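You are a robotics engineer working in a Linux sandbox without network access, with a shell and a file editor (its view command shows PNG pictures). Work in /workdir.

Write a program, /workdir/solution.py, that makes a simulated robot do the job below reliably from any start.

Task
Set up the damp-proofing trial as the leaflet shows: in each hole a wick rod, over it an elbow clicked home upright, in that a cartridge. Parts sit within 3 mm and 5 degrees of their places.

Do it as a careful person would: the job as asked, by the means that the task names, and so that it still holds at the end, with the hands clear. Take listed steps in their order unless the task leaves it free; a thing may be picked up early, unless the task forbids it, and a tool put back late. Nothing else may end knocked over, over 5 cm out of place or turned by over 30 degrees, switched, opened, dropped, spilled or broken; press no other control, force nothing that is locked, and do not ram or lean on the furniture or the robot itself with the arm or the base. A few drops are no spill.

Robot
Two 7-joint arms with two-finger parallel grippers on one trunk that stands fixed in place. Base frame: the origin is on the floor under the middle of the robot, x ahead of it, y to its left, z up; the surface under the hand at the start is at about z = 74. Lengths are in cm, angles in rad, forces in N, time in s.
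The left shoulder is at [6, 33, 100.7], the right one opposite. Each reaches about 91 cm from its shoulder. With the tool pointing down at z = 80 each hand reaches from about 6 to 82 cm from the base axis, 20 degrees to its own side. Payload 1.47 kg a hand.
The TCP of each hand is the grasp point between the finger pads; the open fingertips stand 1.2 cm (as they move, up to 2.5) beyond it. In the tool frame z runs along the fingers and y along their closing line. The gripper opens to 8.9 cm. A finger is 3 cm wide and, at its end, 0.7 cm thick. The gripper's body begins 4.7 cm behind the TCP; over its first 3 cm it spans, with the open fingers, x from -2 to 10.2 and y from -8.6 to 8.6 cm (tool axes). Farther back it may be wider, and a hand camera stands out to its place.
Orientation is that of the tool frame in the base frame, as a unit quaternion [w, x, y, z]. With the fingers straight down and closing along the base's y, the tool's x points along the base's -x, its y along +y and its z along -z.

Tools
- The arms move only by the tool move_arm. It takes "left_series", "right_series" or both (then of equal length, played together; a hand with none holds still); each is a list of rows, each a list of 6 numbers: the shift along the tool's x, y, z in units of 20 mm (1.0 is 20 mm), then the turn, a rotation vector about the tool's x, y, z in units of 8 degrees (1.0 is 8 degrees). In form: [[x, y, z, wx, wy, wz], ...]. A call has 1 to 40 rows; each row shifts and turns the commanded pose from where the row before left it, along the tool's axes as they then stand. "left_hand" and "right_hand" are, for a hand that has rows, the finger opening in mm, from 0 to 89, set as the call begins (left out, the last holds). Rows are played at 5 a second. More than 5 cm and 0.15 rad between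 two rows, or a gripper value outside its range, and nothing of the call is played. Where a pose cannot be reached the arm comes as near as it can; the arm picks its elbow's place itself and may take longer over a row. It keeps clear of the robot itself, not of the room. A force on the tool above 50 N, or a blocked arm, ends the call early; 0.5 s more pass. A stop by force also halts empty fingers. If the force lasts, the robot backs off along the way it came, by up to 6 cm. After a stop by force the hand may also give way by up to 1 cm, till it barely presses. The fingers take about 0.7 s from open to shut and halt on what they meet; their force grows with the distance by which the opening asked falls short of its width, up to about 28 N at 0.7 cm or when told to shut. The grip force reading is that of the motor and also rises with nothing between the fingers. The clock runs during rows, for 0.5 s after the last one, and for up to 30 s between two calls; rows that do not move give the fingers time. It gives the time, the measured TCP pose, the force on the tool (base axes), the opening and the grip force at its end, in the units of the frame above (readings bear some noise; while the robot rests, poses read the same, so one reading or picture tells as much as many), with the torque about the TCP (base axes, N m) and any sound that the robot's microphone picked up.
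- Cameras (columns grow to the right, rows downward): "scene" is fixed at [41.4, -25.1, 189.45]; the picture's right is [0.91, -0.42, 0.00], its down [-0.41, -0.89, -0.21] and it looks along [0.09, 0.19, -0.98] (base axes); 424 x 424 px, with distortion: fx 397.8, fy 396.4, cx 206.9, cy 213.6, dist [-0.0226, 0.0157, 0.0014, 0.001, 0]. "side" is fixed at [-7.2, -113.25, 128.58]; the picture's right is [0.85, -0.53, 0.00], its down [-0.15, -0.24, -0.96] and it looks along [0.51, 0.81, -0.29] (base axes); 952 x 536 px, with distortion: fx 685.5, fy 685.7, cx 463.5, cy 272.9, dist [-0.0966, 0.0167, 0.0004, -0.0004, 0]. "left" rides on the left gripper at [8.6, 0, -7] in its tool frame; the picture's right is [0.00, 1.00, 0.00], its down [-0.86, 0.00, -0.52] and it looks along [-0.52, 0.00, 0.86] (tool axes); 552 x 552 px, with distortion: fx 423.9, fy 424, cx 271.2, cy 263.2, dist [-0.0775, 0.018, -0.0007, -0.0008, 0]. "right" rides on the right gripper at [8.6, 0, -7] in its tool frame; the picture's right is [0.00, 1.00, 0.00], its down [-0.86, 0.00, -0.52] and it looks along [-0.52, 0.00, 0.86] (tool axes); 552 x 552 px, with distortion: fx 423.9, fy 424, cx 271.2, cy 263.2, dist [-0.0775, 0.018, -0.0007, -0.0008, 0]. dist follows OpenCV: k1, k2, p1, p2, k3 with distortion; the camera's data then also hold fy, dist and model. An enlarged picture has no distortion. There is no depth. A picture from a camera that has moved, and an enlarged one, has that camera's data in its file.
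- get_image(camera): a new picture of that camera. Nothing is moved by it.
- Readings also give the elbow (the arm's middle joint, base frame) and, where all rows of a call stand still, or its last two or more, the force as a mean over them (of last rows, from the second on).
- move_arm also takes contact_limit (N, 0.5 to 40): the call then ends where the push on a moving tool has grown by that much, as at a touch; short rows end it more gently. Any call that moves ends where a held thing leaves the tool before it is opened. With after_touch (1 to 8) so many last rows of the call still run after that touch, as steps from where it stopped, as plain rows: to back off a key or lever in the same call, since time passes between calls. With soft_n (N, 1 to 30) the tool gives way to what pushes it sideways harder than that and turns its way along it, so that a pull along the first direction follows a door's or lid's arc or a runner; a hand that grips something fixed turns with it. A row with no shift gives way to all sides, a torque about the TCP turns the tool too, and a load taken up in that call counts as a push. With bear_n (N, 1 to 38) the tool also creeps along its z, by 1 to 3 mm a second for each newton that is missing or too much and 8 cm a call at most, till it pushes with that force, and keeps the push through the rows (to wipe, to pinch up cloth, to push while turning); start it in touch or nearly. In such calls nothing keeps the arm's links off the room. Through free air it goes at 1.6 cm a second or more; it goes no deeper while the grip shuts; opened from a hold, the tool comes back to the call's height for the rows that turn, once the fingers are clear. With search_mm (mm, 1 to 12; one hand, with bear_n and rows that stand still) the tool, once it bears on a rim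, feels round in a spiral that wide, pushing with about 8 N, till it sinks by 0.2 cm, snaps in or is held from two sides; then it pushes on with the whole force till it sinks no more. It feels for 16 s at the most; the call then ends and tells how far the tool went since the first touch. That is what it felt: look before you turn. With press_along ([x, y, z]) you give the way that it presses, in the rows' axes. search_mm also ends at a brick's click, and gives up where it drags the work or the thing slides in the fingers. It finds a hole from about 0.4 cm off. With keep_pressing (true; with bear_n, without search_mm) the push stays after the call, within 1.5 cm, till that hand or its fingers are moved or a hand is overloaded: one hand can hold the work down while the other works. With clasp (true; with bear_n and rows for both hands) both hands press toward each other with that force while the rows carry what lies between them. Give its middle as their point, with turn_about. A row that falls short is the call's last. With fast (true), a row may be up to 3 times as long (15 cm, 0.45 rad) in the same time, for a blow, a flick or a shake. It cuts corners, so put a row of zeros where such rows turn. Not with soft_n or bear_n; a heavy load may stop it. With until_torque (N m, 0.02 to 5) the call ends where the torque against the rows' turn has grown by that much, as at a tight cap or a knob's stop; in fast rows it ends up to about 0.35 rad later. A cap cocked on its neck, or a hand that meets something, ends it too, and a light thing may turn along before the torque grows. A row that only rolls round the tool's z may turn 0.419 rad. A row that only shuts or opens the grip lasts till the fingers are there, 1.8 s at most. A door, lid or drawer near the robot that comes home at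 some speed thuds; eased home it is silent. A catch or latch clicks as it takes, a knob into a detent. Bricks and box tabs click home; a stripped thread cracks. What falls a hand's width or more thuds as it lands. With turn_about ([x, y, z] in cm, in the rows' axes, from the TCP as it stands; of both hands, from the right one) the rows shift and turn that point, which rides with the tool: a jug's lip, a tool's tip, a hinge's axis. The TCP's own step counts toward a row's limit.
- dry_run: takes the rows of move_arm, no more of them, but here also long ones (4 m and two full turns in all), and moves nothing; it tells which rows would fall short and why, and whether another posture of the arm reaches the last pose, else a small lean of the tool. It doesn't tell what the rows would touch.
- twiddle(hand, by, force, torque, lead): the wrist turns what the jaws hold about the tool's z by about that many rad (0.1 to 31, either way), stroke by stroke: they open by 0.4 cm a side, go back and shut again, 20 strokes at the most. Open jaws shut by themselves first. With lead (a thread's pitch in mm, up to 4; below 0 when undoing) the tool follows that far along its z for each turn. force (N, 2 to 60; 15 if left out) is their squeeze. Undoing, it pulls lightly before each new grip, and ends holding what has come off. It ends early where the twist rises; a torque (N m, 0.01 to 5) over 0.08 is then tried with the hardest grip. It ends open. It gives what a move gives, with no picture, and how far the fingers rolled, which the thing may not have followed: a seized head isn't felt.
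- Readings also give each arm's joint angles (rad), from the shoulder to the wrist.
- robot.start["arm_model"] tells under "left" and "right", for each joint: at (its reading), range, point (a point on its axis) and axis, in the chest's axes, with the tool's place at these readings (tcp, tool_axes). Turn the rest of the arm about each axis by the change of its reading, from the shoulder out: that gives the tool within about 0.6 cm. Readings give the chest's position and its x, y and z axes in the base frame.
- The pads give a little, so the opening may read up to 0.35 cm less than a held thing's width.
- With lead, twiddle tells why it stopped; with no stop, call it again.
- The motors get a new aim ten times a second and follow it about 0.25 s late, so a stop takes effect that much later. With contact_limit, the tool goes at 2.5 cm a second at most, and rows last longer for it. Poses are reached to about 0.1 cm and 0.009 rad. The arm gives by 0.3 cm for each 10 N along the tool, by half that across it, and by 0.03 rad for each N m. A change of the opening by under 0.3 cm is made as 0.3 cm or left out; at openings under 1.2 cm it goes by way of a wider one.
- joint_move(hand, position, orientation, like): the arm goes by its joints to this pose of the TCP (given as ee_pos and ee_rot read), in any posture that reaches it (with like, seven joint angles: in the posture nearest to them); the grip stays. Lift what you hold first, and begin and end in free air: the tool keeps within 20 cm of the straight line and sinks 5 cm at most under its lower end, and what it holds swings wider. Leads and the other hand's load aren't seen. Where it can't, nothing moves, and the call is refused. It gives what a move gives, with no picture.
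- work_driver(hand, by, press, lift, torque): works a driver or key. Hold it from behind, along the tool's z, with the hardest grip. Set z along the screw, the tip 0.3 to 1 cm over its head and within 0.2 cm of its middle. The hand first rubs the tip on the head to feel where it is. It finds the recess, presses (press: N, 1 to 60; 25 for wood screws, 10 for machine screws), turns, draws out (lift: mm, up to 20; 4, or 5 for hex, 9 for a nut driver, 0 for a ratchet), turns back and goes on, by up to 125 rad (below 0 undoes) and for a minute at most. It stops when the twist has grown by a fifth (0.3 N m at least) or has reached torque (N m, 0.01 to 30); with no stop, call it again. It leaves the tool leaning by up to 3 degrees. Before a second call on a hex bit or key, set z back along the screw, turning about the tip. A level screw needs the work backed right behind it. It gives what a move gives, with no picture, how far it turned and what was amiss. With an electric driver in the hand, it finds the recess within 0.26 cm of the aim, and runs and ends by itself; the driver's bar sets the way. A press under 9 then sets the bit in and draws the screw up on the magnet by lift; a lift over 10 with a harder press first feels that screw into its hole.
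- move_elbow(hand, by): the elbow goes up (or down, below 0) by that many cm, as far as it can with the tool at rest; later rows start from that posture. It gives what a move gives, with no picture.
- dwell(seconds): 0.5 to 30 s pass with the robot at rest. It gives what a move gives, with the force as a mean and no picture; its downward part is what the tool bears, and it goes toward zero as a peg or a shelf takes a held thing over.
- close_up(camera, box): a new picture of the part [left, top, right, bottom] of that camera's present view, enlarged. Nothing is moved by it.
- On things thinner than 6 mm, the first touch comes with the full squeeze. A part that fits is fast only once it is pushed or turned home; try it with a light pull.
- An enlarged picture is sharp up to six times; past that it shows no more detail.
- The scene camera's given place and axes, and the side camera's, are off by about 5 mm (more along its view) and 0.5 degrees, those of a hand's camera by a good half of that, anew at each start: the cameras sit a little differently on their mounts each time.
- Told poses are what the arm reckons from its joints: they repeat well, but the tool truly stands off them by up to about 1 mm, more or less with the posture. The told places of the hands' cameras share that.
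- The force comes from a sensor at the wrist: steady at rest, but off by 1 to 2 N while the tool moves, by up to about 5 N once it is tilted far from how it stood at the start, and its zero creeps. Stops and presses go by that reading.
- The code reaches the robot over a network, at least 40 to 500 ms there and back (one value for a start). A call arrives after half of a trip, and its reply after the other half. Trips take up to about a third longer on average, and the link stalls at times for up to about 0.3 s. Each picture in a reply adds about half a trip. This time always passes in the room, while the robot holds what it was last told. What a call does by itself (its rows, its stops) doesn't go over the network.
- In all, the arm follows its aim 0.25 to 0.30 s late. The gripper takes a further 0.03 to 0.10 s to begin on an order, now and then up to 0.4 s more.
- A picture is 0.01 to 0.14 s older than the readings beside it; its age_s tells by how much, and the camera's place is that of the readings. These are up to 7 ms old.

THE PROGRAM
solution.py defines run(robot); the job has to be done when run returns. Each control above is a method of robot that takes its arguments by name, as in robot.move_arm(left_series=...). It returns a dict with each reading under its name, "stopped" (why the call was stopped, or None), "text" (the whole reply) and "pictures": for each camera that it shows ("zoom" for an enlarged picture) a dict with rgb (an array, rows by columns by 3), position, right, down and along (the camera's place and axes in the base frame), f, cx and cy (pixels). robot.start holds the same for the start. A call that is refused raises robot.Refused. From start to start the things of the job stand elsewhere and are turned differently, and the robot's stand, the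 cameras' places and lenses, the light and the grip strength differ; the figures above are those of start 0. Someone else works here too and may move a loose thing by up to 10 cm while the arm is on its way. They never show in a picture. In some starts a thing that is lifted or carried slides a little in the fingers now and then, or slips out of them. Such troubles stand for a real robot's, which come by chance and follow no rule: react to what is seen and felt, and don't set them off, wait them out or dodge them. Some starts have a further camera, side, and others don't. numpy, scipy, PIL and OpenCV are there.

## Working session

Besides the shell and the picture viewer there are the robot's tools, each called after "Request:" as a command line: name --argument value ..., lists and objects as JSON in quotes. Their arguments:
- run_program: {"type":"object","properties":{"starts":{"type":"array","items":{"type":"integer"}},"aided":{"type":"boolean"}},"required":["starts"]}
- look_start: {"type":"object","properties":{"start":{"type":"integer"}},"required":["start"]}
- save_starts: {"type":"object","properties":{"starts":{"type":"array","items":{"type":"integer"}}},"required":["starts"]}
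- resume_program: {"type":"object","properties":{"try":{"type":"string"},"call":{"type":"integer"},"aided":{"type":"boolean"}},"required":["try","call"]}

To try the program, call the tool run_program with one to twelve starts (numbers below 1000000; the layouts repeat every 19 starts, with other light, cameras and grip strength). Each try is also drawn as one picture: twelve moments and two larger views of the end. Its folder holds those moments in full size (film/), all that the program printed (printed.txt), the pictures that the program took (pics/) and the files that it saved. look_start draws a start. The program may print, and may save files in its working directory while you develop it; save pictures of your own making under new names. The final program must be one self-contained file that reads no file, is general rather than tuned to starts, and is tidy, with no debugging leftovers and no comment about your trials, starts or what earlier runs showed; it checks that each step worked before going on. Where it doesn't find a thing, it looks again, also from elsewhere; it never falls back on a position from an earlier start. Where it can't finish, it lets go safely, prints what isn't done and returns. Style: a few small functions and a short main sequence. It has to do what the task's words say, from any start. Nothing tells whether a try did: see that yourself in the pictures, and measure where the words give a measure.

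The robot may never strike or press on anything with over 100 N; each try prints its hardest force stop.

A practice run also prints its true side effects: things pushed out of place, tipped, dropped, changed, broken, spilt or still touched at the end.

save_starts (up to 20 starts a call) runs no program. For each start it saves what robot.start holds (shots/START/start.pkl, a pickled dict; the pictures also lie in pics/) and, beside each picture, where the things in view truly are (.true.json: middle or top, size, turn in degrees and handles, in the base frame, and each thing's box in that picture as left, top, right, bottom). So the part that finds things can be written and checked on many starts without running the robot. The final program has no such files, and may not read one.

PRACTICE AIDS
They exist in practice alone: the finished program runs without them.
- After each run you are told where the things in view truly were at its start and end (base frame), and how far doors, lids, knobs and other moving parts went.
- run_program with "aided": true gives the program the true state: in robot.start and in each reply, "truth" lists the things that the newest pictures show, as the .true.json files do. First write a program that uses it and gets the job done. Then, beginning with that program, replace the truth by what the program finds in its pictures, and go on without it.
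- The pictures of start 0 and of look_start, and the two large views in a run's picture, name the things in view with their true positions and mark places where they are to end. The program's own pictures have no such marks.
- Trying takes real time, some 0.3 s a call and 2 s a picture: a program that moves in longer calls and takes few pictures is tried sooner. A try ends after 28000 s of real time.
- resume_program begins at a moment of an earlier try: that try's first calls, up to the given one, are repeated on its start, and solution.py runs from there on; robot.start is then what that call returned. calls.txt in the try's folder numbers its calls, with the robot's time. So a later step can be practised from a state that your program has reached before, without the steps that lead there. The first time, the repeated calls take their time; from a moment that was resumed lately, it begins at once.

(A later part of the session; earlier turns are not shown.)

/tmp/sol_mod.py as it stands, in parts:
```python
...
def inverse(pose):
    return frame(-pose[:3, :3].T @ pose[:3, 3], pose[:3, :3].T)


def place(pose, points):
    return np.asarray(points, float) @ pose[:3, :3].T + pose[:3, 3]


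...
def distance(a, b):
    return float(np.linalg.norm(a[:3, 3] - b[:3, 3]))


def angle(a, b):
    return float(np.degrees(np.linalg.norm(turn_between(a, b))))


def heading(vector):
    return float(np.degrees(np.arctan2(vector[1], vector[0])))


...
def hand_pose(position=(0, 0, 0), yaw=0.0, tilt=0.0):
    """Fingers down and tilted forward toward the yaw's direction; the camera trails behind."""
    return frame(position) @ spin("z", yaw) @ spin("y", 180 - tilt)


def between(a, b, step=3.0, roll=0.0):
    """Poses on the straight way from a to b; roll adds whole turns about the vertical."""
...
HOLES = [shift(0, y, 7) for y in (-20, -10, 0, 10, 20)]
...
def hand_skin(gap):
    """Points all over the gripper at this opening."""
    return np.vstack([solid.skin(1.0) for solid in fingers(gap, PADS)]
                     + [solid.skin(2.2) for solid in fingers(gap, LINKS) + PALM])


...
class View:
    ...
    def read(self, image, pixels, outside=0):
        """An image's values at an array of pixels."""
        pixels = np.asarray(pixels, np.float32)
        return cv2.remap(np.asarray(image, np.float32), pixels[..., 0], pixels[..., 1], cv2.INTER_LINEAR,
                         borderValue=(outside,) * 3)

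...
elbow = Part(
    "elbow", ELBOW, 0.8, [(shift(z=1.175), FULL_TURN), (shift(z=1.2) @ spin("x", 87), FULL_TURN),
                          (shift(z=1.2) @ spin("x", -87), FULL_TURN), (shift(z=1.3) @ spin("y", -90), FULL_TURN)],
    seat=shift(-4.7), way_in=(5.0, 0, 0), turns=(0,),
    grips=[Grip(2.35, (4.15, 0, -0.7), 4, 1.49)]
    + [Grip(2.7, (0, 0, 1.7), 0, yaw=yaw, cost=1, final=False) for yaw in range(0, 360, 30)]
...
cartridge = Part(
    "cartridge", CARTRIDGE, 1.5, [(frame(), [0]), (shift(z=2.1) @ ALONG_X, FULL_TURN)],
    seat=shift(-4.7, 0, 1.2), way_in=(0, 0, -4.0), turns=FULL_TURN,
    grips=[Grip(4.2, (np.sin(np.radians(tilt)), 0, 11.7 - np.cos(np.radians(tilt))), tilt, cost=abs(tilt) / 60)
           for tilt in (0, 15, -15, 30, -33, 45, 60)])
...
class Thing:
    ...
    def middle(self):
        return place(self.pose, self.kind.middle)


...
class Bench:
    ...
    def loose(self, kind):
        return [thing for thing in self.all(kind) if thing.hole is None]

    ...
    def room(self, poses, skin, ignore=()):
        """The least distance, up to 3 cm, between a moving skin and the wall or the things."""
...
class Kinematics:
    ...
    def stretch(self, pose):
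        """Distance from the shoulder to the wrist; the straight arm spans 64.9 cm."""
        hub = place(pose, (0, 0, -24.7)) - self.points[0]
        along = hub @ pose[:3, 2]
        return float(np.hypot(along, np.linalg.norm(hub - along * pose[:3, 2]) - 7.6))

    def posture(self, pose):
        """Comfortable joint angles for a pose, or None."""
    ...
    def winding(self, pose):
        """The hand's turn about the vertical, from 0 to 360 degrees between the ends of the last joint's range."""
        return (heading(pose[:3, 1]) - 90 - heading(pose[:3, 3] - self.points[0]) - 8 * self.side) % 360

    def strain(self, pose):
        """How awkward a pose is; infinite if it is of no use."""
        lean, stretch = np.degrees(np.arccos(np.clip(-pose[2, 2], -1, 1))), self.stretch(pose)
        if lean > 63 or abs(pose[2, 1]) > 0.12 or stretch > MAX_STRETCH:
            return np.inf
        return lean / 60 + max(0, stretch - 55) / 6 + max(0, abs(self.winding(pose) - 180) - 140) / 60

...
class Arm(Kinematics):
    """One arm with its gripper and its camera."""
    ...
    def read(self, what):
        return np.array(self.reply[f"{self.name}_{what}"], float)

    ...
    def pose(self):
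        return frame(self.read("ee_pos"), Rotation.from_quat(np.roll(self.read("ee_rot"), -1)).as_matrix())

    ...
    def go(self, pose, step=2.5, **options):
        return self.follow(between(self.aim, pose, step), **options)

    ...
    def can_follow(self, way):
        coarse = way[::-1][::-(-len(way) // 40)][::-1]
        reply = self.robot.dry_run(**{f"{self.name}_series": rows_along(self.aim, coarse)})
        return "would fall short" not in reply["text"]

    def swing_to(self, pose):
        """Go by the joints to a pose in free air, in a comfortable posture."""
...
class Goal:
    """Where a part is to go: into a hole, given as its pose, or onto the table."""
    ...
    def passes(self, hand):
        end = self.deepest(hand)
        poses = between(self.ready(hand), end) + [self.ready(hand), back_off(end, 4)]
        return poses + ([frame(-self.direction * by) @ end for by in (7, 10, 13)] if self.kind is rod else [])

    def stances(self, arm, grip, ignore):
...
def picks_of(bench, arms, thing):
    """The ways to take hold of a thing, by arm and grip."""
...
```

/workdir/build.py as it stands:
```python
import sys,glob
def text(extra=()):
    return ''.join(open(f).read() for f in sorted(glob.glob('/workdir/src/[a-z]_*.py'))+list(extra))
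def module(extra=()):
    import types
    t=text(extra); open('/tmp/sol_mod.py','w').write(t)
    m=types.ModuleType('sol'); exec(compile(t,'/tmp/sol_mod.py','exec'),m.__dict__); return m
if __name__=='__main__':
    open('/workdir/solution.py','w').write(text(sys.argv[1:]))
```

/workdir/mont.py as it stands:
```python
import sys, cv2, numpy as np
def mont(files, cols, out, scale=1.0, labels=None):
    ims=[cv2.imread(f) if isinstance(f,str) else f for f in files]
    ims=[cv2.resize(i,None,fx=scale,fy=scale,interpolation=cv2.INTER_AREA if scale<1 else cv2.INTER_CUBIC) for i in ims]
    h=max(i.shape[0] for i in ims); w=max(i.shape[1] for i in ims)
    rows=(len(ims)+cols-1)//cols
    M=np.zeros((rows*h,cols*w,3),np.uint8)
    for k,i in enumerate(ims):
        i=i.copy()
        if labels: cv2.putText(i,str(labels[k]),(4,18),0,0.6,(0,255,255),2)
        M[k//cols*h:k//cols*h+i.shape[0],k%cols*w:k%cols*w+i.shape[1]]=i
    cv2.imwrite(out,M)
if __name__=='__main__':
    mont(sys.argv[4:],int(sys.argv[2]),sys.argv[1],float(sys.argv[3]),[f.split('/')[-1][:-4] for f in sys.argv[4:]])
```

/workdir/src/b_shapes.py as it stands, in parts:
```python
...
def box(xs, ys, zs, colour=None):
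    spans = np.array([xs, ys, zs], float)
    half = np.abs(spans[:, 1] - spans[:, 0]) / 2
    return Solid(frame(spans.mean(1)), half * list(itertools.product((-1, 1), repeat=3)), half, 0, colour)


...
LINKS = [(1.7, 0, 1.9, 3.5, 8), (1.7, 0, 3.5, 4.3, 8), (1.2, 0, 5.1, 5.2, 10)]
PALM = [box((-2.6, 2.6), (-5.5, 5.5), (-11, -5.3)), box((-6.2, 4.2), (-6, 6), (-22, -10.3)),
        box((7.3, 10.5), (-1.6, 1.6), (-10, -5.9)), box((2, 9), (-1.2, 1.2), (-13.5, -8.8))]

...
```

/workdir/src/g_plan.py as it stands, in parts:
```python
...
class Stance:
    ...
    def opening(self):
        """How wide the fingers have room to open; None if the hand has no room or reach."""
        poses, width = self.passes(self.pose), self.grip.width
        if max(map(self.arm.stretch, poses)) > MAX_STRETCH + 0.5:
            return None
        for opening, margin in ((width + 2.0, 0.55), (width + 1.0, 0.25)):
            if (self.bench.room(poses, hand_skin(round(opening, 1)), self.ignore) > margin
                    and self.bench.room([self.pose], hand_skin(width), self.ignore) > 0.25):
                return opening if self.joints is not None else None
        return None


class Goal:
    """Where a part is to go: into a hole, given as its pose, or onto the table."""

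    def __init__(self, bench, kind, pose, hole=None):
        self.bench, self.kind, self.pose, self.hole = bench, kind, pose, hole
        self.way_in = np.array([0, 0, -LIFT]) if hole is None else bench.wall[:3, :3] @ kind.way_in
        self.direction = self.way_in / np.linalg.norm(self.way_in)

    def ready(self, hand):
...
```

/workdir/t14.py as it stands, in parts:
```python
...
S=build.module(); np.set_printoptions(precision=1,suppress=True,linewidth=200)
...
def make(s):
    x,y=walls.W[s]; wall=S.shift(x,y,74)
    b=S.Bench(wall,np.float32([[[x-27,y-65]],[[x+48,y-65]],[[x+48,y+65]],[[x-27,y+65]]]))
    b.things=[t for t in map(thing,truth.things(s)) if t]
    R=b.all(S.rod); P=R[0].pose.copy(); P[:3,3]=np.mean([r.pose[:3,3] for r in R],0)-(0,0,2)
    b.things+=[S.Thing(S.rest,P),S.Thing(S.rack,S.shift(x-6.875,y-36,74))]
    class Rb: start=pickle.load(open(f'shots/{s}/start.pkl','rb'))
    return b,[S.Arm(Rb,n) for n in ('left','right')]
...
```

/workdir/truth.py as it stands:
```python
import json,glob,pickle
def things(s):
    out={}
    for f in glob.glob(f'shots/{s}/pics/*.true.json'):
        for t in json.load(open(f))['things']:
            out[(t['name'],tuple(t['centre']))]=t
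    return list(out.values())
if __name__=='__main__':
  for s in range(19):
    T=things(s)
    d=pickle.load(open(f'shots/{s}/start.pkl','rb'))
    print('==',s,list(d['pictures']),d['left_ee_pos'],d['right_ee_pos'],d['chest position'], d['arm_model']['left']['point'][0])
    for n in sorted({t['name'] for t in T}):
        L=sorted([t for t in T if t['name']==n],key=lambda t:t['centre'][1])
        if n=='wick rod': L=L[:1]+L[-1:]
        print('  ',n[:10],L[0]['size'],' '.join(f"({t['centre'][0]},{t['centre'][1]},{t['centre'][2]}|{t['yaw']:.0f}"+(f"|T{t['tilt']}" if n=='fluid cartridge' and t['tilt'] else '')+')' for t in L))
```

View /workdir/start0/pics/000_side.png

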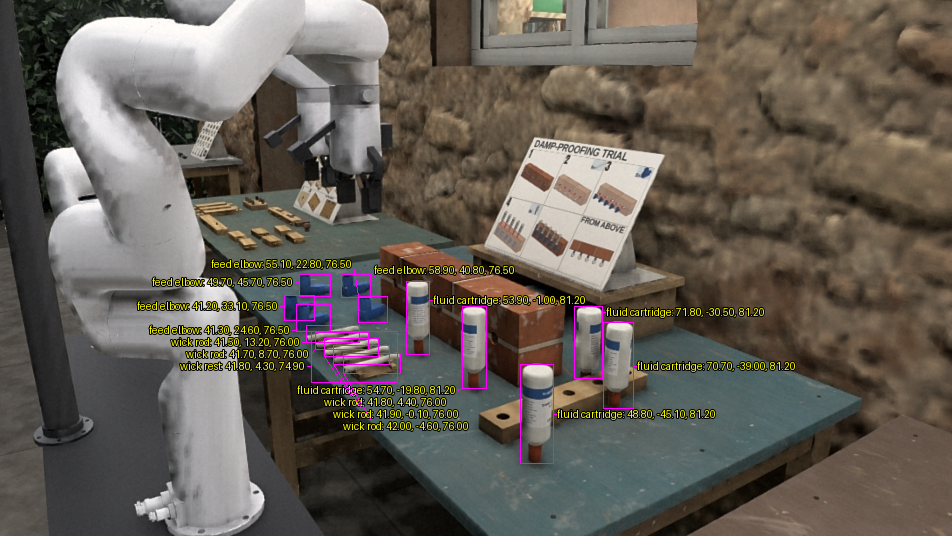

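```bash
cd /workdir && cat > t15.py <<'E'
from t14 import *
b,arms=make(0)
k=S.elbow; g=k.grips[0]
print(g.pose)
e=b.loose(k)[0]
for arm in arms:
  for e in b.loose(k):
    P=e.pose@g.pose
    print(arm.name,P[:3,3],arm.strain(P),[ (w,round(b.room([P],S.hand_skin(w),[e]),2)) for w in (2.35,3.4,4.4)], S.place(P,S.hand_skin(2.35))[:,2].min())
goal=S.Goal(b,k,b.wall@S.HOLES[2]@k.seat,2)
for arm in arms:
    for st in goal.stances(arm,g,[e]):
        print(arm.name,st.pose[:3,3],st.cost,st.opening,[ (w,round(b.room([st.pose],S.hand_skin(w),[e]),2)) for w in (2.35,3.4,4.4)])
        pts=S.place(S.inverse(b.wall)@st.pose,S.hand_skin(4.4)); pts=pts[pts[:,2]<14.3]; print(pts[np.argsort(-pts[:,0])[:5]])
E
python3 t15.py; pkill -f t14.py
```

```text
[[-1.   0.   0.1  2.5]
 [ 0.   1.   0.   0. ]
 [-0.1  0.  -1.   1.6]
 [ 0.   0.   0.   1. ]]
left [49.9 45.6 76.7] 0.0666666666666628 [(2.35, np.float64(0.53)), (3.4, np.float64(0.64)), (4.4, np.float64(0.83))] 74.2671257082425
left [41.5 24.6 76.7] 0.5289687696934504 [(2.35, np.float64(0.42)), (3.4, np.float64(0.43)), (4.4, np.float64(0.52))] 74.2671257082425
left [41.4 33.2 76.7] 0.48838372516999023 [(2.35, np.float64(0.53)), (3.4, np.float64(0.64)), (4.4, np.float64(0.83))] 74.2671257082425
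left [59.1 40.8 76.7] 0.6099912506051701 [(2.35, np.float64(0.53)), (3.4, np.float64(0.64)), (4.4, np.float64(0.83))] 74.2671257082425
left [55.3 22.9 76.7] 0.37311611218834184 [(2.35, np.float64(-0.54)), (3.4, np.float64(-0.54)), (4.4, np.float64(-0.54))] 74.2671257082425
right [49.9 45.6 76.7] inf [(2.35, np.float64(0.53)), (3.4, np.float64(0.64)), (4.4, np.float64(0.83))] 74.2671257082425
right [41.5 24.6 76.7] 0.7389515489880134 [(2.35, np.float64(0.42)), (3.4, np.float64(0.43)), (4.4, np.float64(0.52))] 74.2671257082425
right [41.4 33.2 76.7] inf [(2.35, np.float64(0.53)), (3.4, np.float64(0.64)), (4.4, np.float64(0.83))] 74.2671257082425
right [59.1 40.8 76.7] inf [(2.35, np.float64(0.53)), (3.4, np.float64(0.64)), (4.4, np.float64(0.83))] 74.2671257082425
right [55.3 22.9 76.7] inf [(2.35, np.float64(-0.54)), (3.4, np.float64(-0.54)), (4.4, np.float64(-0.54))] 74.2671257082425
left [58.7  3.  82.6] 0.3724029519162676 None [(2.35, np.float64(-0.16)), (3.4, np.float64(-0.16)), (4.4, np.float64(-0.16))]
[[ 0.  -5.5 14. ]
 [ 0.  -3.3 14. ]
 [ 0.  -1.1 14. ]
 [ 0.   1.1 14. ]
 [ 0.   5.5 14. ]]
right [58.7  3.  82.6] 0.31681470427958763 None [(2.35, np.float64(-0.16)), (3.4, np.float64(-0.16)), (4.4, np.float64(-0.16))]
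[[ 0.  -5.5 14. ]
 [ 0.  -3.3 14. ]
 [ 0.  -1.1 14. ]
 [ 0.   1.1 14. ]
 [ 0.   5.5 14. ]]
```

```bash
cd /workdir && python3 - <<'E'
import re
p='src/b_shapes.py'; t=open(p).read()
t=t.replace("PALM = [box((-2.6, 2.6), (-5.5, 5.5), (-11, -5.3)), box((-6.2, 4.2), (-6, 6), (-22, -10.3)),\n        box((7.3, 10.5), (-1.6, 1.6), (-10, -5.9)), box((2, 9), (-1.2, 1.2), (-13.5, -8.8))]",
"PALM = [box((-2.1, 2.1), (-5.5, 5.5), (-7.7, -4.7)), box((-2.7, 2.7), (-5.5, 5.5), (-10.3, -7.7)),\n        box((-6.2, 4.2), (-6, 6), (-22, -10.3)), box((7.3, 10.5), (-1.6, 1.6), (-10, -5.9)),\n        box((2, 9), (-1.2, 1.2), (-13.5, -8.8))]")
open(p,'w').write(t)
p='src/g_plan.py'; t=open(p).read()
old=t[t.index("        for opening, margin in ((width + 2.0"):t.index("class Goal")]
new='''        shut = self.bench.room([self.pose], hand_skin(width), self.ignore)
        for opening, margin in ((width + 2.0, min(0.55, shut - 0.05)), (width + 1.0, 0.25)):
            if shut > 0.25 and self.bench.room(poses, hand_skin(round(opening, 1)), self.ignore) > margin:
                return opening if self.joints is not None else None
        return None


'''
t=t.replace(old,new); open(p,'w').write(t)
E
(timeout 560 python3 t14.py 0 1 2 3 4 5 6 7 8 > v/p1.txt 2>&1 & timeout 560 python3 t14.py 9 10 11 12 13 14 15 16 17 18 > v/p2.txt 2>&1; wait); cat v/p1.txt v/p2.txt | sed 's/\[y[^]]*\]//g'
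```

```text
0 6s 17 Rc[61, -45] Lc[75, 37] Lw4 Lw3 Lw2 Lw1 Rw0 Le4 Le3 Le2@ Le1@ FAIL-elbow0 Lc4 Rc3 Rc2 Rc1 Rc0
1 23s 17 Rc[53, -35] Rc[69, -21] FAIL-wick rod4 Lw3 Rw2 Rw1 Rw0 FAIL-elbow4 Le3@ Le2@ Le1@ Le0@ Lc4 Lc3 Rc2 Rc1 Rc0
2 14s 17 Rc[58, -45] Rc[74, -31] Lw4 Lw3 Rw2 Rw1 Rw0 Le4 Le3@ Re2s60 Le1@ Le0s61 Rc4s60 Rc3 Rc2 FAIL-cartridge1 FAIL-cartridge0
3 5s 19 Rc[57, -35] Rc[69, -35] Rc[79, -21]s60 Lw4@ Lw3 Lw2 Lw1 Rw0 Le4 Le3@ Le2@ Le1@ Le[45, 23] Le0 Lc4 Rc3 Rc2 Rc1 Rc0
4 17s 19 Rc[68, -44] Rc[84, -26] Lc[80, 42] Lw4 Lw3 Lw2 Rw1 Rw0 Le4 Le3 Le2@ Le[54, 14] Le1 FAIL-elbow0 Lc4 Rc3 Rc2 Rc1 Rc0
5 5s 18 Rc[40, -38] Rc[74, -30] Lw4@ Lw3 Rw2 Rw1 Lw0 Le4 Le3@ Le2@ Le1@ Le[40, -2] Le0 Rc4 Rc3 Rc2 Rc1 Rc0
6 3s 17 Rc[43, -45] Rw4s62 Rw3 Rw2 Rw1 Rw0 Le4@ Le3@ Le2@ Le[37, -5] Le1 Le0 Lc4 Rc3 Rc2 Rc1 Rc0
7 4s 19 Rc[39, -45] Rc[51, -45] Lw4 Lw3 Lw2 Lw1 Lw0 Le4 Le3@ Le2@ Le[35, 27] Le1 Le[37, -17] Le0 Lc4 Rc3 Rc2 Rc1 Rc0
8 11s 16 Lc[68, 32] Lw4 Lw3 Lw2 Lw1 Rw0 Re4s61 Le3 Le2@ Le1@ FAIL-elbow0 Lc4 Rc3 Rc2 Rc1 Rc0
9 5s 19 Rc[71, -35] Rc[79, -21]s60 Lw4 Lw3 Lw2 Rw1 Rw0 Le4 Le3@ Le2 Le[47, 5] Le1 Le[45, 5] Re0 Lc4 Rc3 Rc2 Rc1 Rc0
10 5s 18 Rc[79, -24] Lc[79, 70]s61 Lw4 Lw3 Lw2 Lw1 Lw0@ Le4 Le3 Le2@ Le1@ Le[47, 0] Le0 Lc4 Lc3 Rc2 Rc1 Lc0s61
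11 4s 18 Rc[40, -54] Rc[64, -44] Rw4 Rw3 Rw2 Lw1 Lw0 Re4 Le3 Le2@ Le[34, 4] Le1 Le0 Rc4 Rc3 Rc2 Rc1 Rc0
12 20s 18 Rc[41, -41] Rc[69, -21] Rc[59, -35] FAIL-wick rod4 Rw3 Rw2 Rw1 Lw0 FAIL-elbow4 Le3@ Le2@ Le1@ Le0@ Lc4 Rc3 Rc2 Rc1 Rc0
13 4s 19 Rc[50, -35] Lc[64, 53] Lw4 Lw3 Rw2 Rw1 Rw0 Le4@ Le3@ Le2 Le[28, 21] Re1 Le[30, 21] Le0 Lc4 Rc3 Rc2 Rc1 Rc0
14 3s 19 Rc[56, -50] Rc[68, -50] Rc[74, -40] Lw4 Lw3 Lw2 Lw1 Rw0 Le4 Le3@ Le2@ Le1@ Le[38, -10] Re0 Rc4 Rc3 Rc2 Rc1 Rc0
15 4s 19 Rc[61, -45] Rc[69, -31] Lw4 Rw3 Rw2 Rw1 Rw0 Le4 Le3@ Le[43, 35] Le2@ Le[35, -7] Le1 Le0 Rc4 Rc3 Rc2 Rc1 Rc0
16 10s 20 Rc[66, -40] Rc[40, -46] Rc[74, -26] Lw4@ Lw3 Rw2 Rw1 Rw0 Le4 Le3 Le2 Le[40, 30] Le1 Le[44, 12] Re0 Rc4 Rc3 Rc2 Rc1 Rc0
17 4s 17 Rc[69, -42] Rc[79, -26] Lw4 Lw3 Lw2 Rw1 Rw0 Le4 Le3 Le2 Le1@ Le0@s61 Rc4 Rc3 Rc2 Rc1 Rc0
18 3s 18 Rc[36, -50] Rc[66, -50] Rw4 Rw3 Rw2 Rw1 Rw0 Re4s61 Le3@ Le2@ Le1 Le[42, -20] Re0 Rc4 Rc3 Rc2 Rc1 Rc0
```

```bash
cd /workdir && cat walls.py | head; cat > t15.py <<'E'
from t14 import *
for s in (1,12):
    b,arms=make(s)
    print(s,b.wall[:3,3],[ (t.kind.name[0],t.middle()[:2].round().tolist()) for t in b.things])
    for k in (S.rod,S.elbow):
      goal=S.Goal(b,k,b.wall@S.HOLES[4]@k.seat,4)
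      for arm in arms:
        for g in k.grips[:3] if k is S.rod else k.grips[:1]:
          for st in goal.stances(arm,g,[]):
            ps=st.passes(st.pose)
            print(k.name,arm.name,st.pose[:3,3],round(st.cost,2),round(arm.stretch(st.pose),1),round(st.winding),st.opening,st.joints,[ (w,round(b.room(ps,S.hand_skin(w)),2)) for w in (g.width,g.width+1)])
for s in (0,4,8):
    b,arms=make(s)
    for e in b.loose(S.elbow):
        pk=S.picks_of(b,arms,e)
        ok=[(a.name[0],S.elbow.grips.index(g)) for (a,g),sts in pk.items() for st in sts if st.opening]
        print(s,S.place(S.inverse(b.wall),e.pose[:3,3]),round(S.heading(e.pose[:3,0])),ok)
b,arms=make(2)
for e in b.loose(S.cartridge):
        pk=S.picks_of(b,arms,e)
        ok=[(a.name[0],S.cartridge.grips.index(g)) for (a,g),sts in pk.items() for st in sts if st.opening]
        print(2,b.wall[:3,3],S.place(S.inverse(b.wall),e.pose[:3,3]),e.pose[:3,2],sorted(set(ok)))
E
python3 t15.py
```

```text
W={0: (60.875, 3), 1: (50.875, 13), 2: (55.875, 3), 3: (60.875, 13), 4: (65.875, 8), 5: (55.875, 8), 6: (50.875, 3), 7: (50.875, 3), 8: (55.875, -2), 9: (60.875, 13), 10: (60.875, 18), 11: (45.875, -2), 12: (50.875, 13), 13: (45.875, 13), 14: (55.875, -2), 15: (50.875, 3), 16: (55.875, 8), 17: (60.875, 8), 18: (55.875, -2)}
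1 [50.9 13.  74. ] [('w', [31.0, 29.0]), ('c', [27.0, -26.0]), ('w', [32.0, 25.0]), ('c', [45.0, 1.0]), ('w', [33.0, 20.0]), ('c', [45.0, -22.0]), ('w', [34.0, 16.0]), ('c', [41.0, -30.0]), ('w', [36.0, 12.0]), ('c', [45.0, -11.0]), ('e', [34.0, 58.0]), ('e', [31.0, 46.0]), ('e', [39.0, 37.0]), ('e', [45.0, 51.0]), ('e', [40.0, 46.0]), ('w', [33.0, 20.0]), ('r', [44.0, -23.0])]
wick rod left [48.4 33.  82.3] 0.73 30.1 352 None None [(1.2, np.float64(0.5)), (2.2, np.float64(0.5))]
wick rod left [38.5 33.  82.3] 0.2 31.0 172 None [ 0.2 -0.1 -0.2  2.6 -0.   0.9  0. ] [(1.2, np.float64(-2.14)), (2.2, np.float64(-2.14))]
wick rod left [48.6 33.  82.5] 0.6 33.8 352 None None [(1.2, np.float64(0.5)), (2.2, np.float64(0.5))]
wick rod left [39.5 33.  82.5] 0.07 28.5 172 None [ 0.2 -0.2 -0.2  2.6 -0.1  0.7  0. ] [(1.2, np.float64(-0.32)), (2.2, np.float64(-0.32))]
wick rod left [48.  33.  81.8] 0.93 25.1 352 3.2 [ 1.  -0.  -1.1  2.8 -0.3 -0.  -2.9] [(1.2, np.float64(0.5)), (2.2, np.float64(0.5))]
wick rod left [36.7 33.  81.8] 0.4 34.5 172 None [ 0.2  0.  -0.2  2.4  0.   1.1 -0. ] [(1.2, np.float64(-4.41)), (2.2, np.float64(-4.41))]
elbow left [48.7 33.  82.6] 0.6 33.9 352 None None [(2.35, np.float64(0.44)), (3.35, np.float64(0.44))]
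12 [50.9 13.  74. ] [('w', [35.0, 33.0]), ('c', [44.0, -9.0]), ('w', [34.0, 28.0]), ('c', [30.0, -7.0]), ('w', [34.0, 24.0]), ('c', [48.0, -34.0]), ('w', [33.0, 20.0]), ('c', [32.0, -35.0]), ('w', [32.0, 15.0]), ('c', [34.0, -16.0]), ('e', [36.0, 59.0]), ('e', [30.0, 50.0]), ('e', [32.0, 44.0]), ('e', [56.0, 54.0]), ('e', [41.0, 41.0]), ('w', [34.0, 24.0]), ('r', [44.0, -23.0])]
wick rod left [48.4 33.  82.3] 0.73 30.2 352 None None [(1.2, np.float64(0.5)), (2.2, np.float64(0.5))]
wick rod left [38.5 33.  82.3] 0.2 31.0 172 None [ 0.2 -0.1 -0.2  2.6 -0.   0.9  0. ] [(1.2, np.float64(-2.14)), (2.2, np.float64(-2.14))]
wick rod left [48.6 33.  82.5] 0.6 33.8 352 None None [(1.2, np.float64(0.5)), (2.2, np.float64(0.5))]
wick rod left [39.5 33.  82.5] 0.07 28.5 172 None [ 0.2 -0.2 -0.2  2.6 -0.1  0.7  0. ] [(1.2, np.float64(-0.32)), (2.2, np.float64(-0.32))]
wick rod left [48.  33.  81.8] 0.93 25.1 352 3.2 [ 1.  -0.  -1.1  2.8 -0.3 -0.  -2.9] [(1.2, np.float64(0.5)), (2.2, np.float64(0.5))]
wick rod left [36.7 33.  81.8] 0.4 34.5 172 None [ 0.2  0.  -0.2  2.4  0.   1.1 -0. ] [(1.2, np.float64(-4.41)), (2.2, np.float64(-4.41))]
elbow left [48.7 33.  82.6] 0.6 33.9 352 None None [(2.35, np.float64(0.44)), (3.35, np.float64(0.44))]
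0 [-13.3  43.6   1.2] -24 [('l', 0), ('l', 1), ('l', 2), ('l', 3), ('l', 4), ('l', 5), ('l', 6), ('l', 7), ('l', 8), ('l', 9), ('l', 10), ('l', 11), ('l', 12), ('l', 13), ('l', 14), ('l', 15), ('l', 17)]
0 [-21.9  21.3   1.2] 7 [('l', 0), ('l', 1), ('l', 2), ('l', 3), ('l', 4), ('l', 5), ('l', 6), ('l', 7), ('l', 8), ('l', 9), ('l', 10), ('l', 11), ('l', 12), ('l', 13), ('l', 14), ('l', 15), ('l', 16), ('r', 0), ('r', 1), ('r', 2), ('r', 3), ('r', 4), ('r', 5), ('r', 6), ('r', 7), ('r', 8), ('r', 9), ('r', 10), ('r', 11), ('r', 12), ('r', 13), ('r', 16)]
0 [-21.8  29.2   1.2] 23 [('l', 0), ('l', 1), ('l', 2), ('l', 3), ('l', 4), ('l', 5), ('l', 6), ('l', 7), ('l', 8), ('l', 9), ('l', 10), ('l', 11), ('l', 12), ('l', 13), ('l', 14), ('l', 15), ('l', 16), ('l', 17), ('r', 13), ('r', 16)]
0 [-4.2 37.4  1.2] 9 [('l', 0), ('l', 1), ('l', 2), ('l', 3), ('l', 4), ('l', 5), ('l', 6), ('l', 7), ('l', 8), ('l', 9), ('l', 10), ('l', 11), ('l', 12), ('l', 14), ('l', 15)]
0 [-8.  19.1  1.2] 18 [('l', 1), ('l', 2), ('l', 3), ('l', 4), ('l', 9), ('l', 10), ('l', 11), ('l', 12), ('l', 14), ('l', 15)]
4 [-21.9  40.2   1.2] 29 [('l', 0), ('l', 1), ('l', 2), ('l', 3), ('l', 4), ('l', 5), ('l', 6), ('l', 7), ('l', 8), ('l', 9), ('l', 10), ('l', 11), ('l', 12), ('l', 13), ('l', 14), ('l', 15), ('l', 16), ('l', 17)]
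4 [-9.6 19.7  1.2] 37 [('l', 1), ('l', 2), ('l', 3), ('l', 4), ('l', 7), ('l', 8), ('l', 9), ('l', 10), ('l', 11), ('l', 12), ('l', 15)]
4 [-20.2  29.7   1.2] 7 [('l', 0), ('l', 1), ('l', 2), ('l', 3), ('l', 4), ('l', 5), ('l', 6), ('l', 7), ('l', 8), ('l', 9), ('l', 10), ('l', 11), ('l', 12), ('l', 13), ('l', 15), ('l', 16), ('r', 13), ('r', 16)]
4 [-4.5 40.3  1.2] 29 [('l', 0), ('l', 1), ('l', 2), ('l', 3), ('l', 4), ('l', 5), ('l', 6), ('l', 7), ('l', 8), ('l', 9), ('l', 10), ('l', 11), ('l', 12), ('l', 14), ('l', 15)]
4 [-4.7 33.8  1.2] -8 [('l', 1), ('l', 2), ('l', 3), ('l', 4), ('l', 7), ('l', 8), ('l', 9), ('l', 10), ('l', 11), ('l', 12), ('l', 14), ('l', 15)]
8 [-11.8  41.    1.2] 27 [('l', 0), ('l', 1), ('l', 2), ('l', 3), ('l', 4), ('l', 5), ('l', 6), ('l', 7), ('l', 8), ('l', 9), ('l', 10), ('l', 11), ('l', 12), ('l', 14), ('l', 15), ('l', 16), ('l', 17)]
8 [-22.5  33.    1.2] -14 [('l', 0), ('l', 1), ('l', 2), ('l', 3), ('l', 4), ('l', 5), ('l', 6), ('l', 7), ('l', 8), ('l', 9), ('l', 10), ('l', 11), ('l', 12), ('l', 13), ('l', 14), ('l', 15), ('l', 16), ('r', 0), ('r', 1), ('r', 2), ('r', 3), ('r', 4), ('r', 5), ('r', 6), ('r', 7), ('r', 8), ('r', 9), ('r', 10), ('r', 11), ('r', 12), ('r', 13), ('r', 16)]
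8 [-18.1  20.3   1.2] -24 [('l', 0), ('l', 2), ('l', 3), ('l', 4), ('l', 5), ('l', 6), ('l', 7), ('l', 8), ('l', 9), ('l', 10), ('l', 11), ('l', 12), ('l', 13), ('l', 14), ('l', 15), ('r', 0), ('r', 1), ('r', 2), ('r', 3), ('r', 4), ('r', 5), ('r', 6), ('r', 7), ('r', 8), ('r', 9), ('r', 10), ('r', 11), ('r', 12), ('r', 13)]
8 [-8.2 35.   1.2] 1 [('l', 0), ('l', 1), ('l', 2), ('l', 3), ('l', 4), ('l', 5), ('l', 6), ('l', 7), ('l', 8), ('l', 9), ('l', 10), ('l', 11), ('l', 12), ('l', 13), ('l', 14), ('l', 15), ('l', 17), ('r', 13)]
8 [-8.9 20.7  1.2] 11 [('l', 1), ('l', 2), ('l', 3), ('l', 4), ('l', 5), ('l', 9), ('l', 10), ('l', 11), ('l', 12), ('l', 14), ('l', 15), ('r', 1), ('r', 2), ('r', 3), ('r', 4), ('r', 5), ('r', 9), ('r', 10), ('r', 11), ('r', 12)]
2 [55.9  3.  74. ] [-12.7 -17.8   0. ] [0. 0. 1.] [('l', 0), ('l', 1), ('l', 2), ('l', 3), ('l', 4), ('l', 5), ('l', 6), ('r', 0), ('r', 1), ('r', 2), ('r', 3), ('r', 4), ('r', 5), ('r', 6)]
2 [55.9  3.  74. ] [-20.7 -20.4   0. ] [0. 0. 1.] [('l', 0), ('l', 1), ('l', 2), ('l', 3), ('l', 4), ('l', 5), ('l', 6), ('r', 0), ('r', 1), ('r', 2), ('r', 3), ('r', 4), ('r', 5), ('r', 6)]
2 [55.9  3.  74. ] [ 12.5 -12.2   0. ] [0. 0. 1.] [('r', 0)]
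2 [55.9  3.  74. ] [ -3.5 -11.3   2.1] [-1.  0.  0.] []
2 [55.9  3.  74. ] [ -9.6 -44.    0. ] [0. 0. 1.] [('l', 5), ('l', 6), ('r', 0), ('r', 1), ('r', 2), ('r', 3), ('r', 4), ('r', 5), ('r', 6)]
```

```bash
cd /workdir && cat > t15.py <<'E'
from t14 import *
np.set_printoptions(precision=2)
b,arms=make(1)
a=arms[0]; print(a.limits.T)
for pos,tilt in (((48.7,33,82.6),4),((43.7,33,82.6),4),((38.7,33,82.6),12),((58.7,33,82.6),4),((58.7,38,82.6),4),((43.7,28,82.6),4),((48.7,33,98),4)):
  P=S.hand_pose(pos,0,tilt); print(pos,a.winding(P))
  for sw in (-1.7,-1.4,-1.1,-0.8,-.5,-.25,0,.3,.6,.9,1.2):
    a.SWIVELS=np.array([sw]); L=a.limits.copy(); a.limits=L+[-1,1]; j=a.posture(P); a.limits=L
    if j is not None: print('  ',sw,j,(np.minimum(j-L[:,0],L[:,1]-j)).min().round(2))
E
python3 t15.py
```

```text
[[-3.05 -2.02 -3.05 -0.05 -3.05 -1.66 -3.05]
 [ 3.05  2.06  3.05  3.16  3.05  3.11  3.05]]
(48.7, 33, 82.6) 351.9731635712772
   -1.7 [ 1.69 -0.48 -1.7   2.41 -0.74  0.74 -2.6 ] 0.45
   -1.4 [ 1.41  0.37 -1.4   2.42  0.6   0.67  2.7 ] 0.35
   -1.1 [ 1.11  0.12 -1.1   2.45  0.2   0.58  2.99] 0.06
   -0.8 [ 0.81  0.08 -0.8   2.45  0.1   0.57  3.06] -0.01
   -0.5 [ 0.5   0.06 -0.5   2.45  0.06  0.57  3.1 ] -0.05
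   -0.25 [ 0.25  0.06 -0.25  2.45  0.03  0.57  3.12] -0.07
   0 [-0.    0.05  0.    2.45  0.    0.57  3.14] -0.09
   0.3 [-0.3   0.06  0.3   2.45 -0.03  0.57 -3.12] -0.06
   0.6 [-0.6   0.07  0.6   2.45 -0.07  0.57 -3.09] -0.04
   0.9 [-0.91  0.09  0.9   2.45 -0.13  0.57 -3.05] 0.01
   1.2 [-1.21  0.16  1.2   2.45 -0.26  0.58 -2.95] 0.1
(43.7, 33, 82.6) 351.96960436385245
   -1.7 [ 1.74  0.56 -1.7   2.57  0.85  0.78  2.52] 0.54
   -1.4 [ 1.35 -0.43 -1.4   2.58 -0.71  0.69 -2.63] 0.43
   -1.1 [ 1.07 -0.2  -1.1   2.62 -0.33  0.57 -2.9 ] 0.15
   -0.8 [ 0.78 -0.13 -0.8   2.62 -0.18  0.55 -3.01] 0.05
   -0.5 [ 0.49 -0.11 -0.5   2.63 -0.1   0.54 -3.07] -0.02
   -0.25 [ 0.24 -0.1  -0.25  2.63 -0.05  0.54 -3.11] -0.05
   0 [-0.   -0.1   0.    2.63  0.    0.54  3.14] -0.09
   0.3 [-0.29 -0.1   0.3   2.63  0.06  0.54  3.1 ] -0.05
   0.6 [-0.59 -0.11  0.6   2.63  0.12  0.54  3.05] 0.0
   0.9 [-0.88 -0.15  0.9   2.62  0.22  0.55  2.98] 0.07
   1.2 [-1.16 -0.24  1.2   2.61  0.41  0.58  2.84] 0.21
(38.7, 33, 82.6) 351.9649567141476
   -1.1 [ 0.93 -0.59 -1.1   2.84 -0.98  0.6  -2.46] 0.32
   -0.8 [ 0.66 -0.42 -0.8   2.88 -0.68  0.44 -2.67] 0.28
   -0.5 [ 0.4  -0.36 -0.5   2.9  -0.42  0.38 -2.85] 0.2
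   -0.25 [ 0.2  -0.34 -0.25  2.91 -0.21  0.36 -3.  ] 0.06
   0 [-0.   -0.33  0.    2.92  0.    0.35  3.14] -0.09
   0.3 [-0.24 -0.34  0.3   2.91  0.25  0.36  2.97] 0.09
   0.6 [-0.49 -0.38  0.6   2.89  0.51  0.4   2.79] 0.26
   0.9 [-0.75 -0.46  0.9   2.87  0.78  0.48  2.6 ] 0.29
   1.2 [-1.03 -0.71  1.2   2.82  1.11  0.71  2.37] 0.34
(58.7, 33, 82.6) 351.9782558721964
   -1.7 [ 1.98 -1.09 -1.7   1.97 -1.21  1.23 -2.41] 0.65
   -1.4 [ 1.15  1.03 -1.4   1.97  1.16  1.17  2.43] 0.63
   -1.1 [ 1.    0.66 -1.1   2.02  0.79  0.88  2.61] 0.44
   -0.8 [ 0.75  0.47 -0.8   2.05  0.49  0.75  2.8 ] 0.25
   -0.5 [ 0.48  0.38 -0.5   2.06  0.28  0.7   2.95] 0.11
   -0.25 [ 0.24  0.34 -0.25  2.06  0.13  0.68  3.05] 0.01
   0 [-0.    0.33  0.    2.07  0.    0.67  3.14] -0.09
   0.3 [-0.29  0.35  0.3   2.06 -0.16  0.68 -3.03] 0.02
   0.6 [-0.57  0.4   0.6   2.06 -0.34  0.71 -2.9 ] 0.15
   0.9 [-0.84  0.52  0.9   2.04 -0.58  0.78 -2.74] 0.31
   1.2 [-1.06  0.76  1.2   2.   -0.9   0.95 -2.55] 0.51
(58.7, 38, 82.6) 346.5586418433161
   -1.7 [ 1.89 -1.1  -1.7   1.96 -1.21  1.23 -2.51] 0.55
   -1.4 [ 1.04  1.03 -1.4   1.96  1.17  1.18  2.33] 0.73
   -1.1 [ 0.89  0.67 -1.1   2.    0.8   0.89  2.51] 0.54
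   -0.8 [ 0.65  0.48 -0.8   2.03  0.51  0.76  2.69] 0.36
   -0.5 [ 0.38  0.38 -0.5   2.05  0.29  0.7   2.84] 0.21
   -0.25 [ 0.14  0.35 -0.25  2.05  0.14  0.68  2.94] 0.11
   0 [-0.1   0.34  0.    2.06  0.01  0.68  3.04] 0.02
   0.3 [-0.39  0.35  0.3   2.05 -0.15  0.68 -3.13] -0.08
   0.6 [-0.67  0.41  0.6   2.05 -0.34  0.71 -3.  ] 0.05
   0.9 [-0.94  0.52  0.9   2.03 -0.58  0.78 -2.84] 0.21
   1.2 [-1.15  0.77  1.2   1.99 -0.9   0.96 -2.65] 0.41
(43.7, 28, 82.6) 359.5249477757137
   -1.7 [ 1.88  0.49 -1.7   2.57  0.76  0.72  2.72] 0.33
   -1.4 [ 1.49 -0.39 -1.4   2.58 -0.66  0.67 -2.52] 0.53
   -1.1 [ 1.21 -0.18 -1.1   2.61 -0.31  0.57 -2.78] 0.28
   -0.8 [ 0.92 -0.12 -0.8   2.61 -0.18  0.55 -2.87] 0.18
   -0.5 [ 0.62 -0.1  -0.5   2.61 -0.11  0.54 -2.93] 0.13
   -0.25 [ 0.38 -0.09 -0.25  2.62 -0.06  0.54 -2.96] 0.09
   0 [ 0.13 -0.08  0.    2.62 -0.02  0.54 -2.99] 0.06
   0.3 [-0.16 -0.09  0.3   2.62  0.03  0.54 -3.03] 0.03
   0.6 [-0.45 -0.1   0.6   2.62  0.09  0.54 -3.07] -0.02
   0.9 [-0.75 -0.13  0.9   2.61  0.18  0.55 -3.14] -0.08
   1.2 [-1.03 -0.22  1.2   2.61  0.35  0.57  3.02] 0.04
(48.7, 33, 98) 351.9731635712772
   -1.1 [ 1.26 -0.51 -1.1   2.21 -0.51  1.15 -2.74] 0.32
   -0.8 [ 0.87 -0.3  -0.8   2.23 -0.25  1.06 -2.94] 0.11
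   -0.5 [ 0.54 -0.23 -0.5   2.23 -0.13  1.05 -3.04] 0.02
   -0.25 [ 0.27 -0.21 -0.25  2.23 -0.06  1.04 -3.09] -0.04
   0 [-0.   -0.2   0.    2.24  0.    1.04  3.14] -0.09
   0.3 [-0.32 -0.21  0.3   2.23  0.07  1.04  3.08] -0.03
   0.6 [-0.65 -0.25  0.6   2.23  0.16  1.05  3.01] 0.05
   0.9 [-0.99 -0.34  0.9   2.23  0.31  1.08  2.89] 0.16
```

```bash
cd /workdir && cat > src/x_dead.py <<'E'


def run(robot):
    np.set_printoptions(precision=2, suppress=True, linewidth=200)
    a = Arm(robot, "left")
    def rep(tag, P):
        print(tag, round(distance(a.pose, P), 2), round(angle(a.pose, P), 2), a.read("joint angles"), a.read("elbow").round(), a.reply["time"])
    for st in ((38, 48, 95), (45, 10, 100)):
        a.swing_to(hand_pose((st[0], st[1], 105), 0, 4))
        a.go(hand_pose(st, 0, 4), opening=2.4); rep("entry", hand_pose(st, 0, 4))
        for pos in ((43.7, 33, 95), (43.7, 33, 82.6), (45, 33, 82.6), (46, 33, 82.6), (47, 33, 82.6), (48.4, 33, 82.6), (43.7, 33, 82.6), (38, 33, 82.6), (38, 33, 100)):
            P = hand_pose(pos, 0, 4)
            ok = a.can_follow(between(a.aim, P))
            s = a.go(P); rep(f"{pos} {ok} {s}", P)
E
python3 build.py src/x_dead.py; mv src/x_dead.py v/x_dead.py; python3 build.py v/x_dead.py
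```

```text
(no output)
```

Request:
run_program --starts '[1]'

```text
start 1: the program ran to its end; ended at 48 s after 40 calls; force stops 0; side effects: none; picture: runs/014_start1/film.png
truly, at the start (base frame, cm): wick rod middle [30.8, 29.1, 76.0], turned -74.0 degrees; fluid cartridge middle [27.3, -25.9, 81.2], turned 77.0 degrees; wick rod middle [32.1, 24.7, 76.0], turned -74.0 degrees; fluid cartridge middle [44.6, 1.1, 81.2], turned -161.0 degrees; wick rod middle [33.3, 20.5, 76.0], turned -74.0 degrees; fluid cartridge middle [44.8, -22.1, 81.6], turned -89.0 degrees; wick rod middle [34.5, 16.2, 76.0], turned -74.0 degrees; fluid cartridge middle [41.4, -30.4, 81.2], turned 124.0 degrees; wick rod middle [35.7, 11.9, 76.0], turned -74.0 degrees; fluid cartridge middle [44.8, -11.1, 81.2], turned -66.0 degrees; feed elbow middle [34.4, 58.0, 76.5], turned -63.0 degrees; feed elbow middle [30.9, 46.2, 76.5], turned -95.0 degrees; feed elbow middle [38.8, 36.8, 76.5], turned -105.0 degrees; feed elbow middle [44.8, 51.2, 76.5], turned -86.0 degrees; feed elbow middle [40.4, 45.6, 76.5], turned -97.0 degrees; wick rest middle [33.3, 20.5, 74.9], turned -74.0 degrees
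truly, at the end (base frame, cm): wick rod middle [30.8, 29.1, 76.0], turned -74.0 degrees; fluid cartridge middle [27.3, -25.9, 81.2], turned 77.0 degrees; wick rod middle [32.1, 24.7, 76.0], turned -74.0 degrees; fluid cartridge middle [44.6, 1.1, 81.2], turned -161.0 degrees; wick rod middle [33.3, 20.5, 76.0], turned -74.0 degrees; fluid cartridge middle [44.8, -22.1, 81.6], turned -89.0 degrees; wick rod middle [34.5, 16.2, 76.0], turned -74.0 degrees; fluid cartridge middle [41.4, -30.4, 81.2], turned 124.0 degrees; wick rod middle [35.7, 11.9, 76.0], turned -74.0 degrees; fluid cartridge middle [44.8, -11.1, 81.2], turned -66.0 degrees; feed elbow middle [34.4, 58.0, 76.5], turned -63.0 degrees; feed elbow middle [30.9, 46.2, 76.5], turned -95.0 degrees; feed elbow middle [38.8, 36.8, 76.5], turned -105.0 degrees; feed elbow middle [44.8, 51.2, 76.5], turned -86.0 degrees; feed elbow middle [40.4, 45.6, 76.5], turned -97.0 degrees; wick rest middle [33.3, 20.5, 74.9], turned -74.0 degrees
entry 0.05 0.53 [-0.5  -0.43  0.04  2.52  0.06  0.98  2.64] [ -0.  29. 129.] 8.4
(43.7, 33, 95) True None 0.16 0.38 [-0.33 -0.37  0.31  2.46  0.13  0.97  3.03] [  1.  30. 130.] 10.8
(43.7, 33, 82.6) True None 0.09 0.36 [-0.52 -0.11  0.54  2.63  0.11  0.54  3.06] [  8.  31. 130.] 12.8
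(45, 33, 82.6) True None 0.07 0.36 [-0.78 -0.08  0.79  2.58  0.1   0.55  3.06] [ 10.  31. 130.] 14.1
(46, 33, 82.6) True None 0.1 0.36 [-1.14 -0.06  1.15  2.55  0.1   0.55  3.06] [ 11.  31. 130.] 15.3
(47, 33, 82.6) True None 0.12 0.36 [-1.66 -0.06  1.67  2.52  0.11  0.55  3.05] [ 11.  31. 130.] 16.6
(48.4, 33, 82.6) True None 0.08 0.36 [-1.85 -0.16  1.87  2.46  0.28  0.58  2.93] [ 13.  29. 129.] 17.8
(43.7, 33, 82.6) True None 0.13 0.44 [-1.16 -0.25  1.2   2.62  0.42  0.58  2.82] [  8.  26. 130.] 19.3
(38, 33, 82.6) True None 0.12 0.35 [-0.89 -0.47  0.98  2.79  0.65  0.65  2.67] [  3.  22. 128.] 20.9
(38, 33, 100) True None 0.16 0.38 [-0.82 -0.79  0.64  2.48  0.47  1.29  2.69] [ -4.  18. 124.] 23.5
entry 0.08 0.12 [ 0.7  -0.12 -0.15  2.09 -0.06  1.11 -2.56] [  8.  32. 130.] 31.7
(43.7, 33, 95) True None 0.09 0.26 [ 0.55 -0.39 -0.52  2.45 -0.23  0.98 -2.95] [  1.  39. 129.] 34.7
(43.7, 33, 82.6) True None 0.17 0.15 [ 0.6  -0.11 -0.62  2.62 -0.12  0.55 -3.06] [  9.  35. 130.] 36.7
(45, 33, 82.6) True None 0.17 0.19 [ 0.83 -0.07 -0.84  2.58 -0.1   0.55 -3.07] [ 10.  35. 130.] 37.9
(46, 33, 82.6) True None 0.1 0.19 [ 1.21 -0.06 -1.22  2.54 -0.1   0.55 -3.06] [ 11.  35. 130.] 39.3
(47, 33, 82.6) True None 0.15 0.16 [ 1.69 -0.08 -1.7   2.51 -0.15  0.56 -3.03] [ 11.  35. 130.] 40.8
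(48.4, 33, 82.6) True None 0.15 0.16 [ 1.85 -0.18 -1.87  2.45 -0.3   0.59 -2.92] [ 13.  38. 129.] 42.0
(43.7, 33, 82.6) True None 0.18 0.13 [ 1.18 -0.24 -1.22  2.61 -0.41  0.58 -2.84] [  9.  40. 130.] 43.5
(38, 33, 82.6) True None 0.19 0.17 [ 0.89 -0.46 -0.99  2.78 -0.65  0.66 -2.68] [  3.  44. 128.] 45.1
(38, 33, 100) True None 0.09 0.21 [ 0.82 -0.78 -0.64  2.47 -0.47  1.29 -2.7 ] [ -4.  48. 124.] 47.6
```

```bash
cd /workdir && ls shots/2/pics && python3 -c "
import truth
for t in truth.things(2):
    if 'cart' in t['name']: print(t)
import mont
from PIL import Image
a=Image.open('shots/2/pics/000_scene.png').resize((848,848)); b=Image.open('shots/2/pics/000_right.png').resize((848,848))
c=Image.new('RGB',(1696,848)); c.paste(a,(0,0)); c.paste(b,(848,0)); c.save('v/a.png')"
```

```text
000_left.json
000_left.png
000_left.true.json
000_right.json
000_right.png
000_right.true.json
000_scene.json
000_scene.png
000_scene.true.json
000_side.json
000_side.png
000_side.true.json
{'name': 'fluid cartridge', 'centre': [43.2, -14.8, 81.2], 'size': [4.2, 4.2, 14.5], 'yaw': 63.0, 'tilt': 0, 'foot_top_z': [74.0, 88.5], 'box': [-29, 151, 37, 228]}
{'name': 'fluid cartridge', 'centre': [35.2, -17.4, 81.2], 'size': [4.2, 4.2, 14.5], 'yaw': -39.0, 'tilt': 0, 'foot_top_z': [74.0, 88.5], 'box': [-27, 73, -8, 111]}
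{'name': 'fluid cartridge', 'centre': [68.4, -9.2, 81.2], 'size': [4.2, 4.2, 14.5], 'yaw': -88.0, 'tilt': 0, 'foot_top_z': [74.0, 88.5], 'box': [95, 402, 109, 428]}
{'name': 'fluid cartridge', 'centre': [45.1, -8.3, 76.1], 'size': [4.2, 4.2, 14.5], 'yaw': 91.0, 'tilt': 90, 'foot_top_z': [73.7, 78.5], 'box': [44, 108, 110, 244]}
{'name': 'fluid cartridge', 'centre': [46.3, -41.0, 81.2], 'size': [4.2, 4.2, 14.5], 'yaw': -60.0, 'tilt': 0, 'foot_top_z': [74.0, 88.5]}
```

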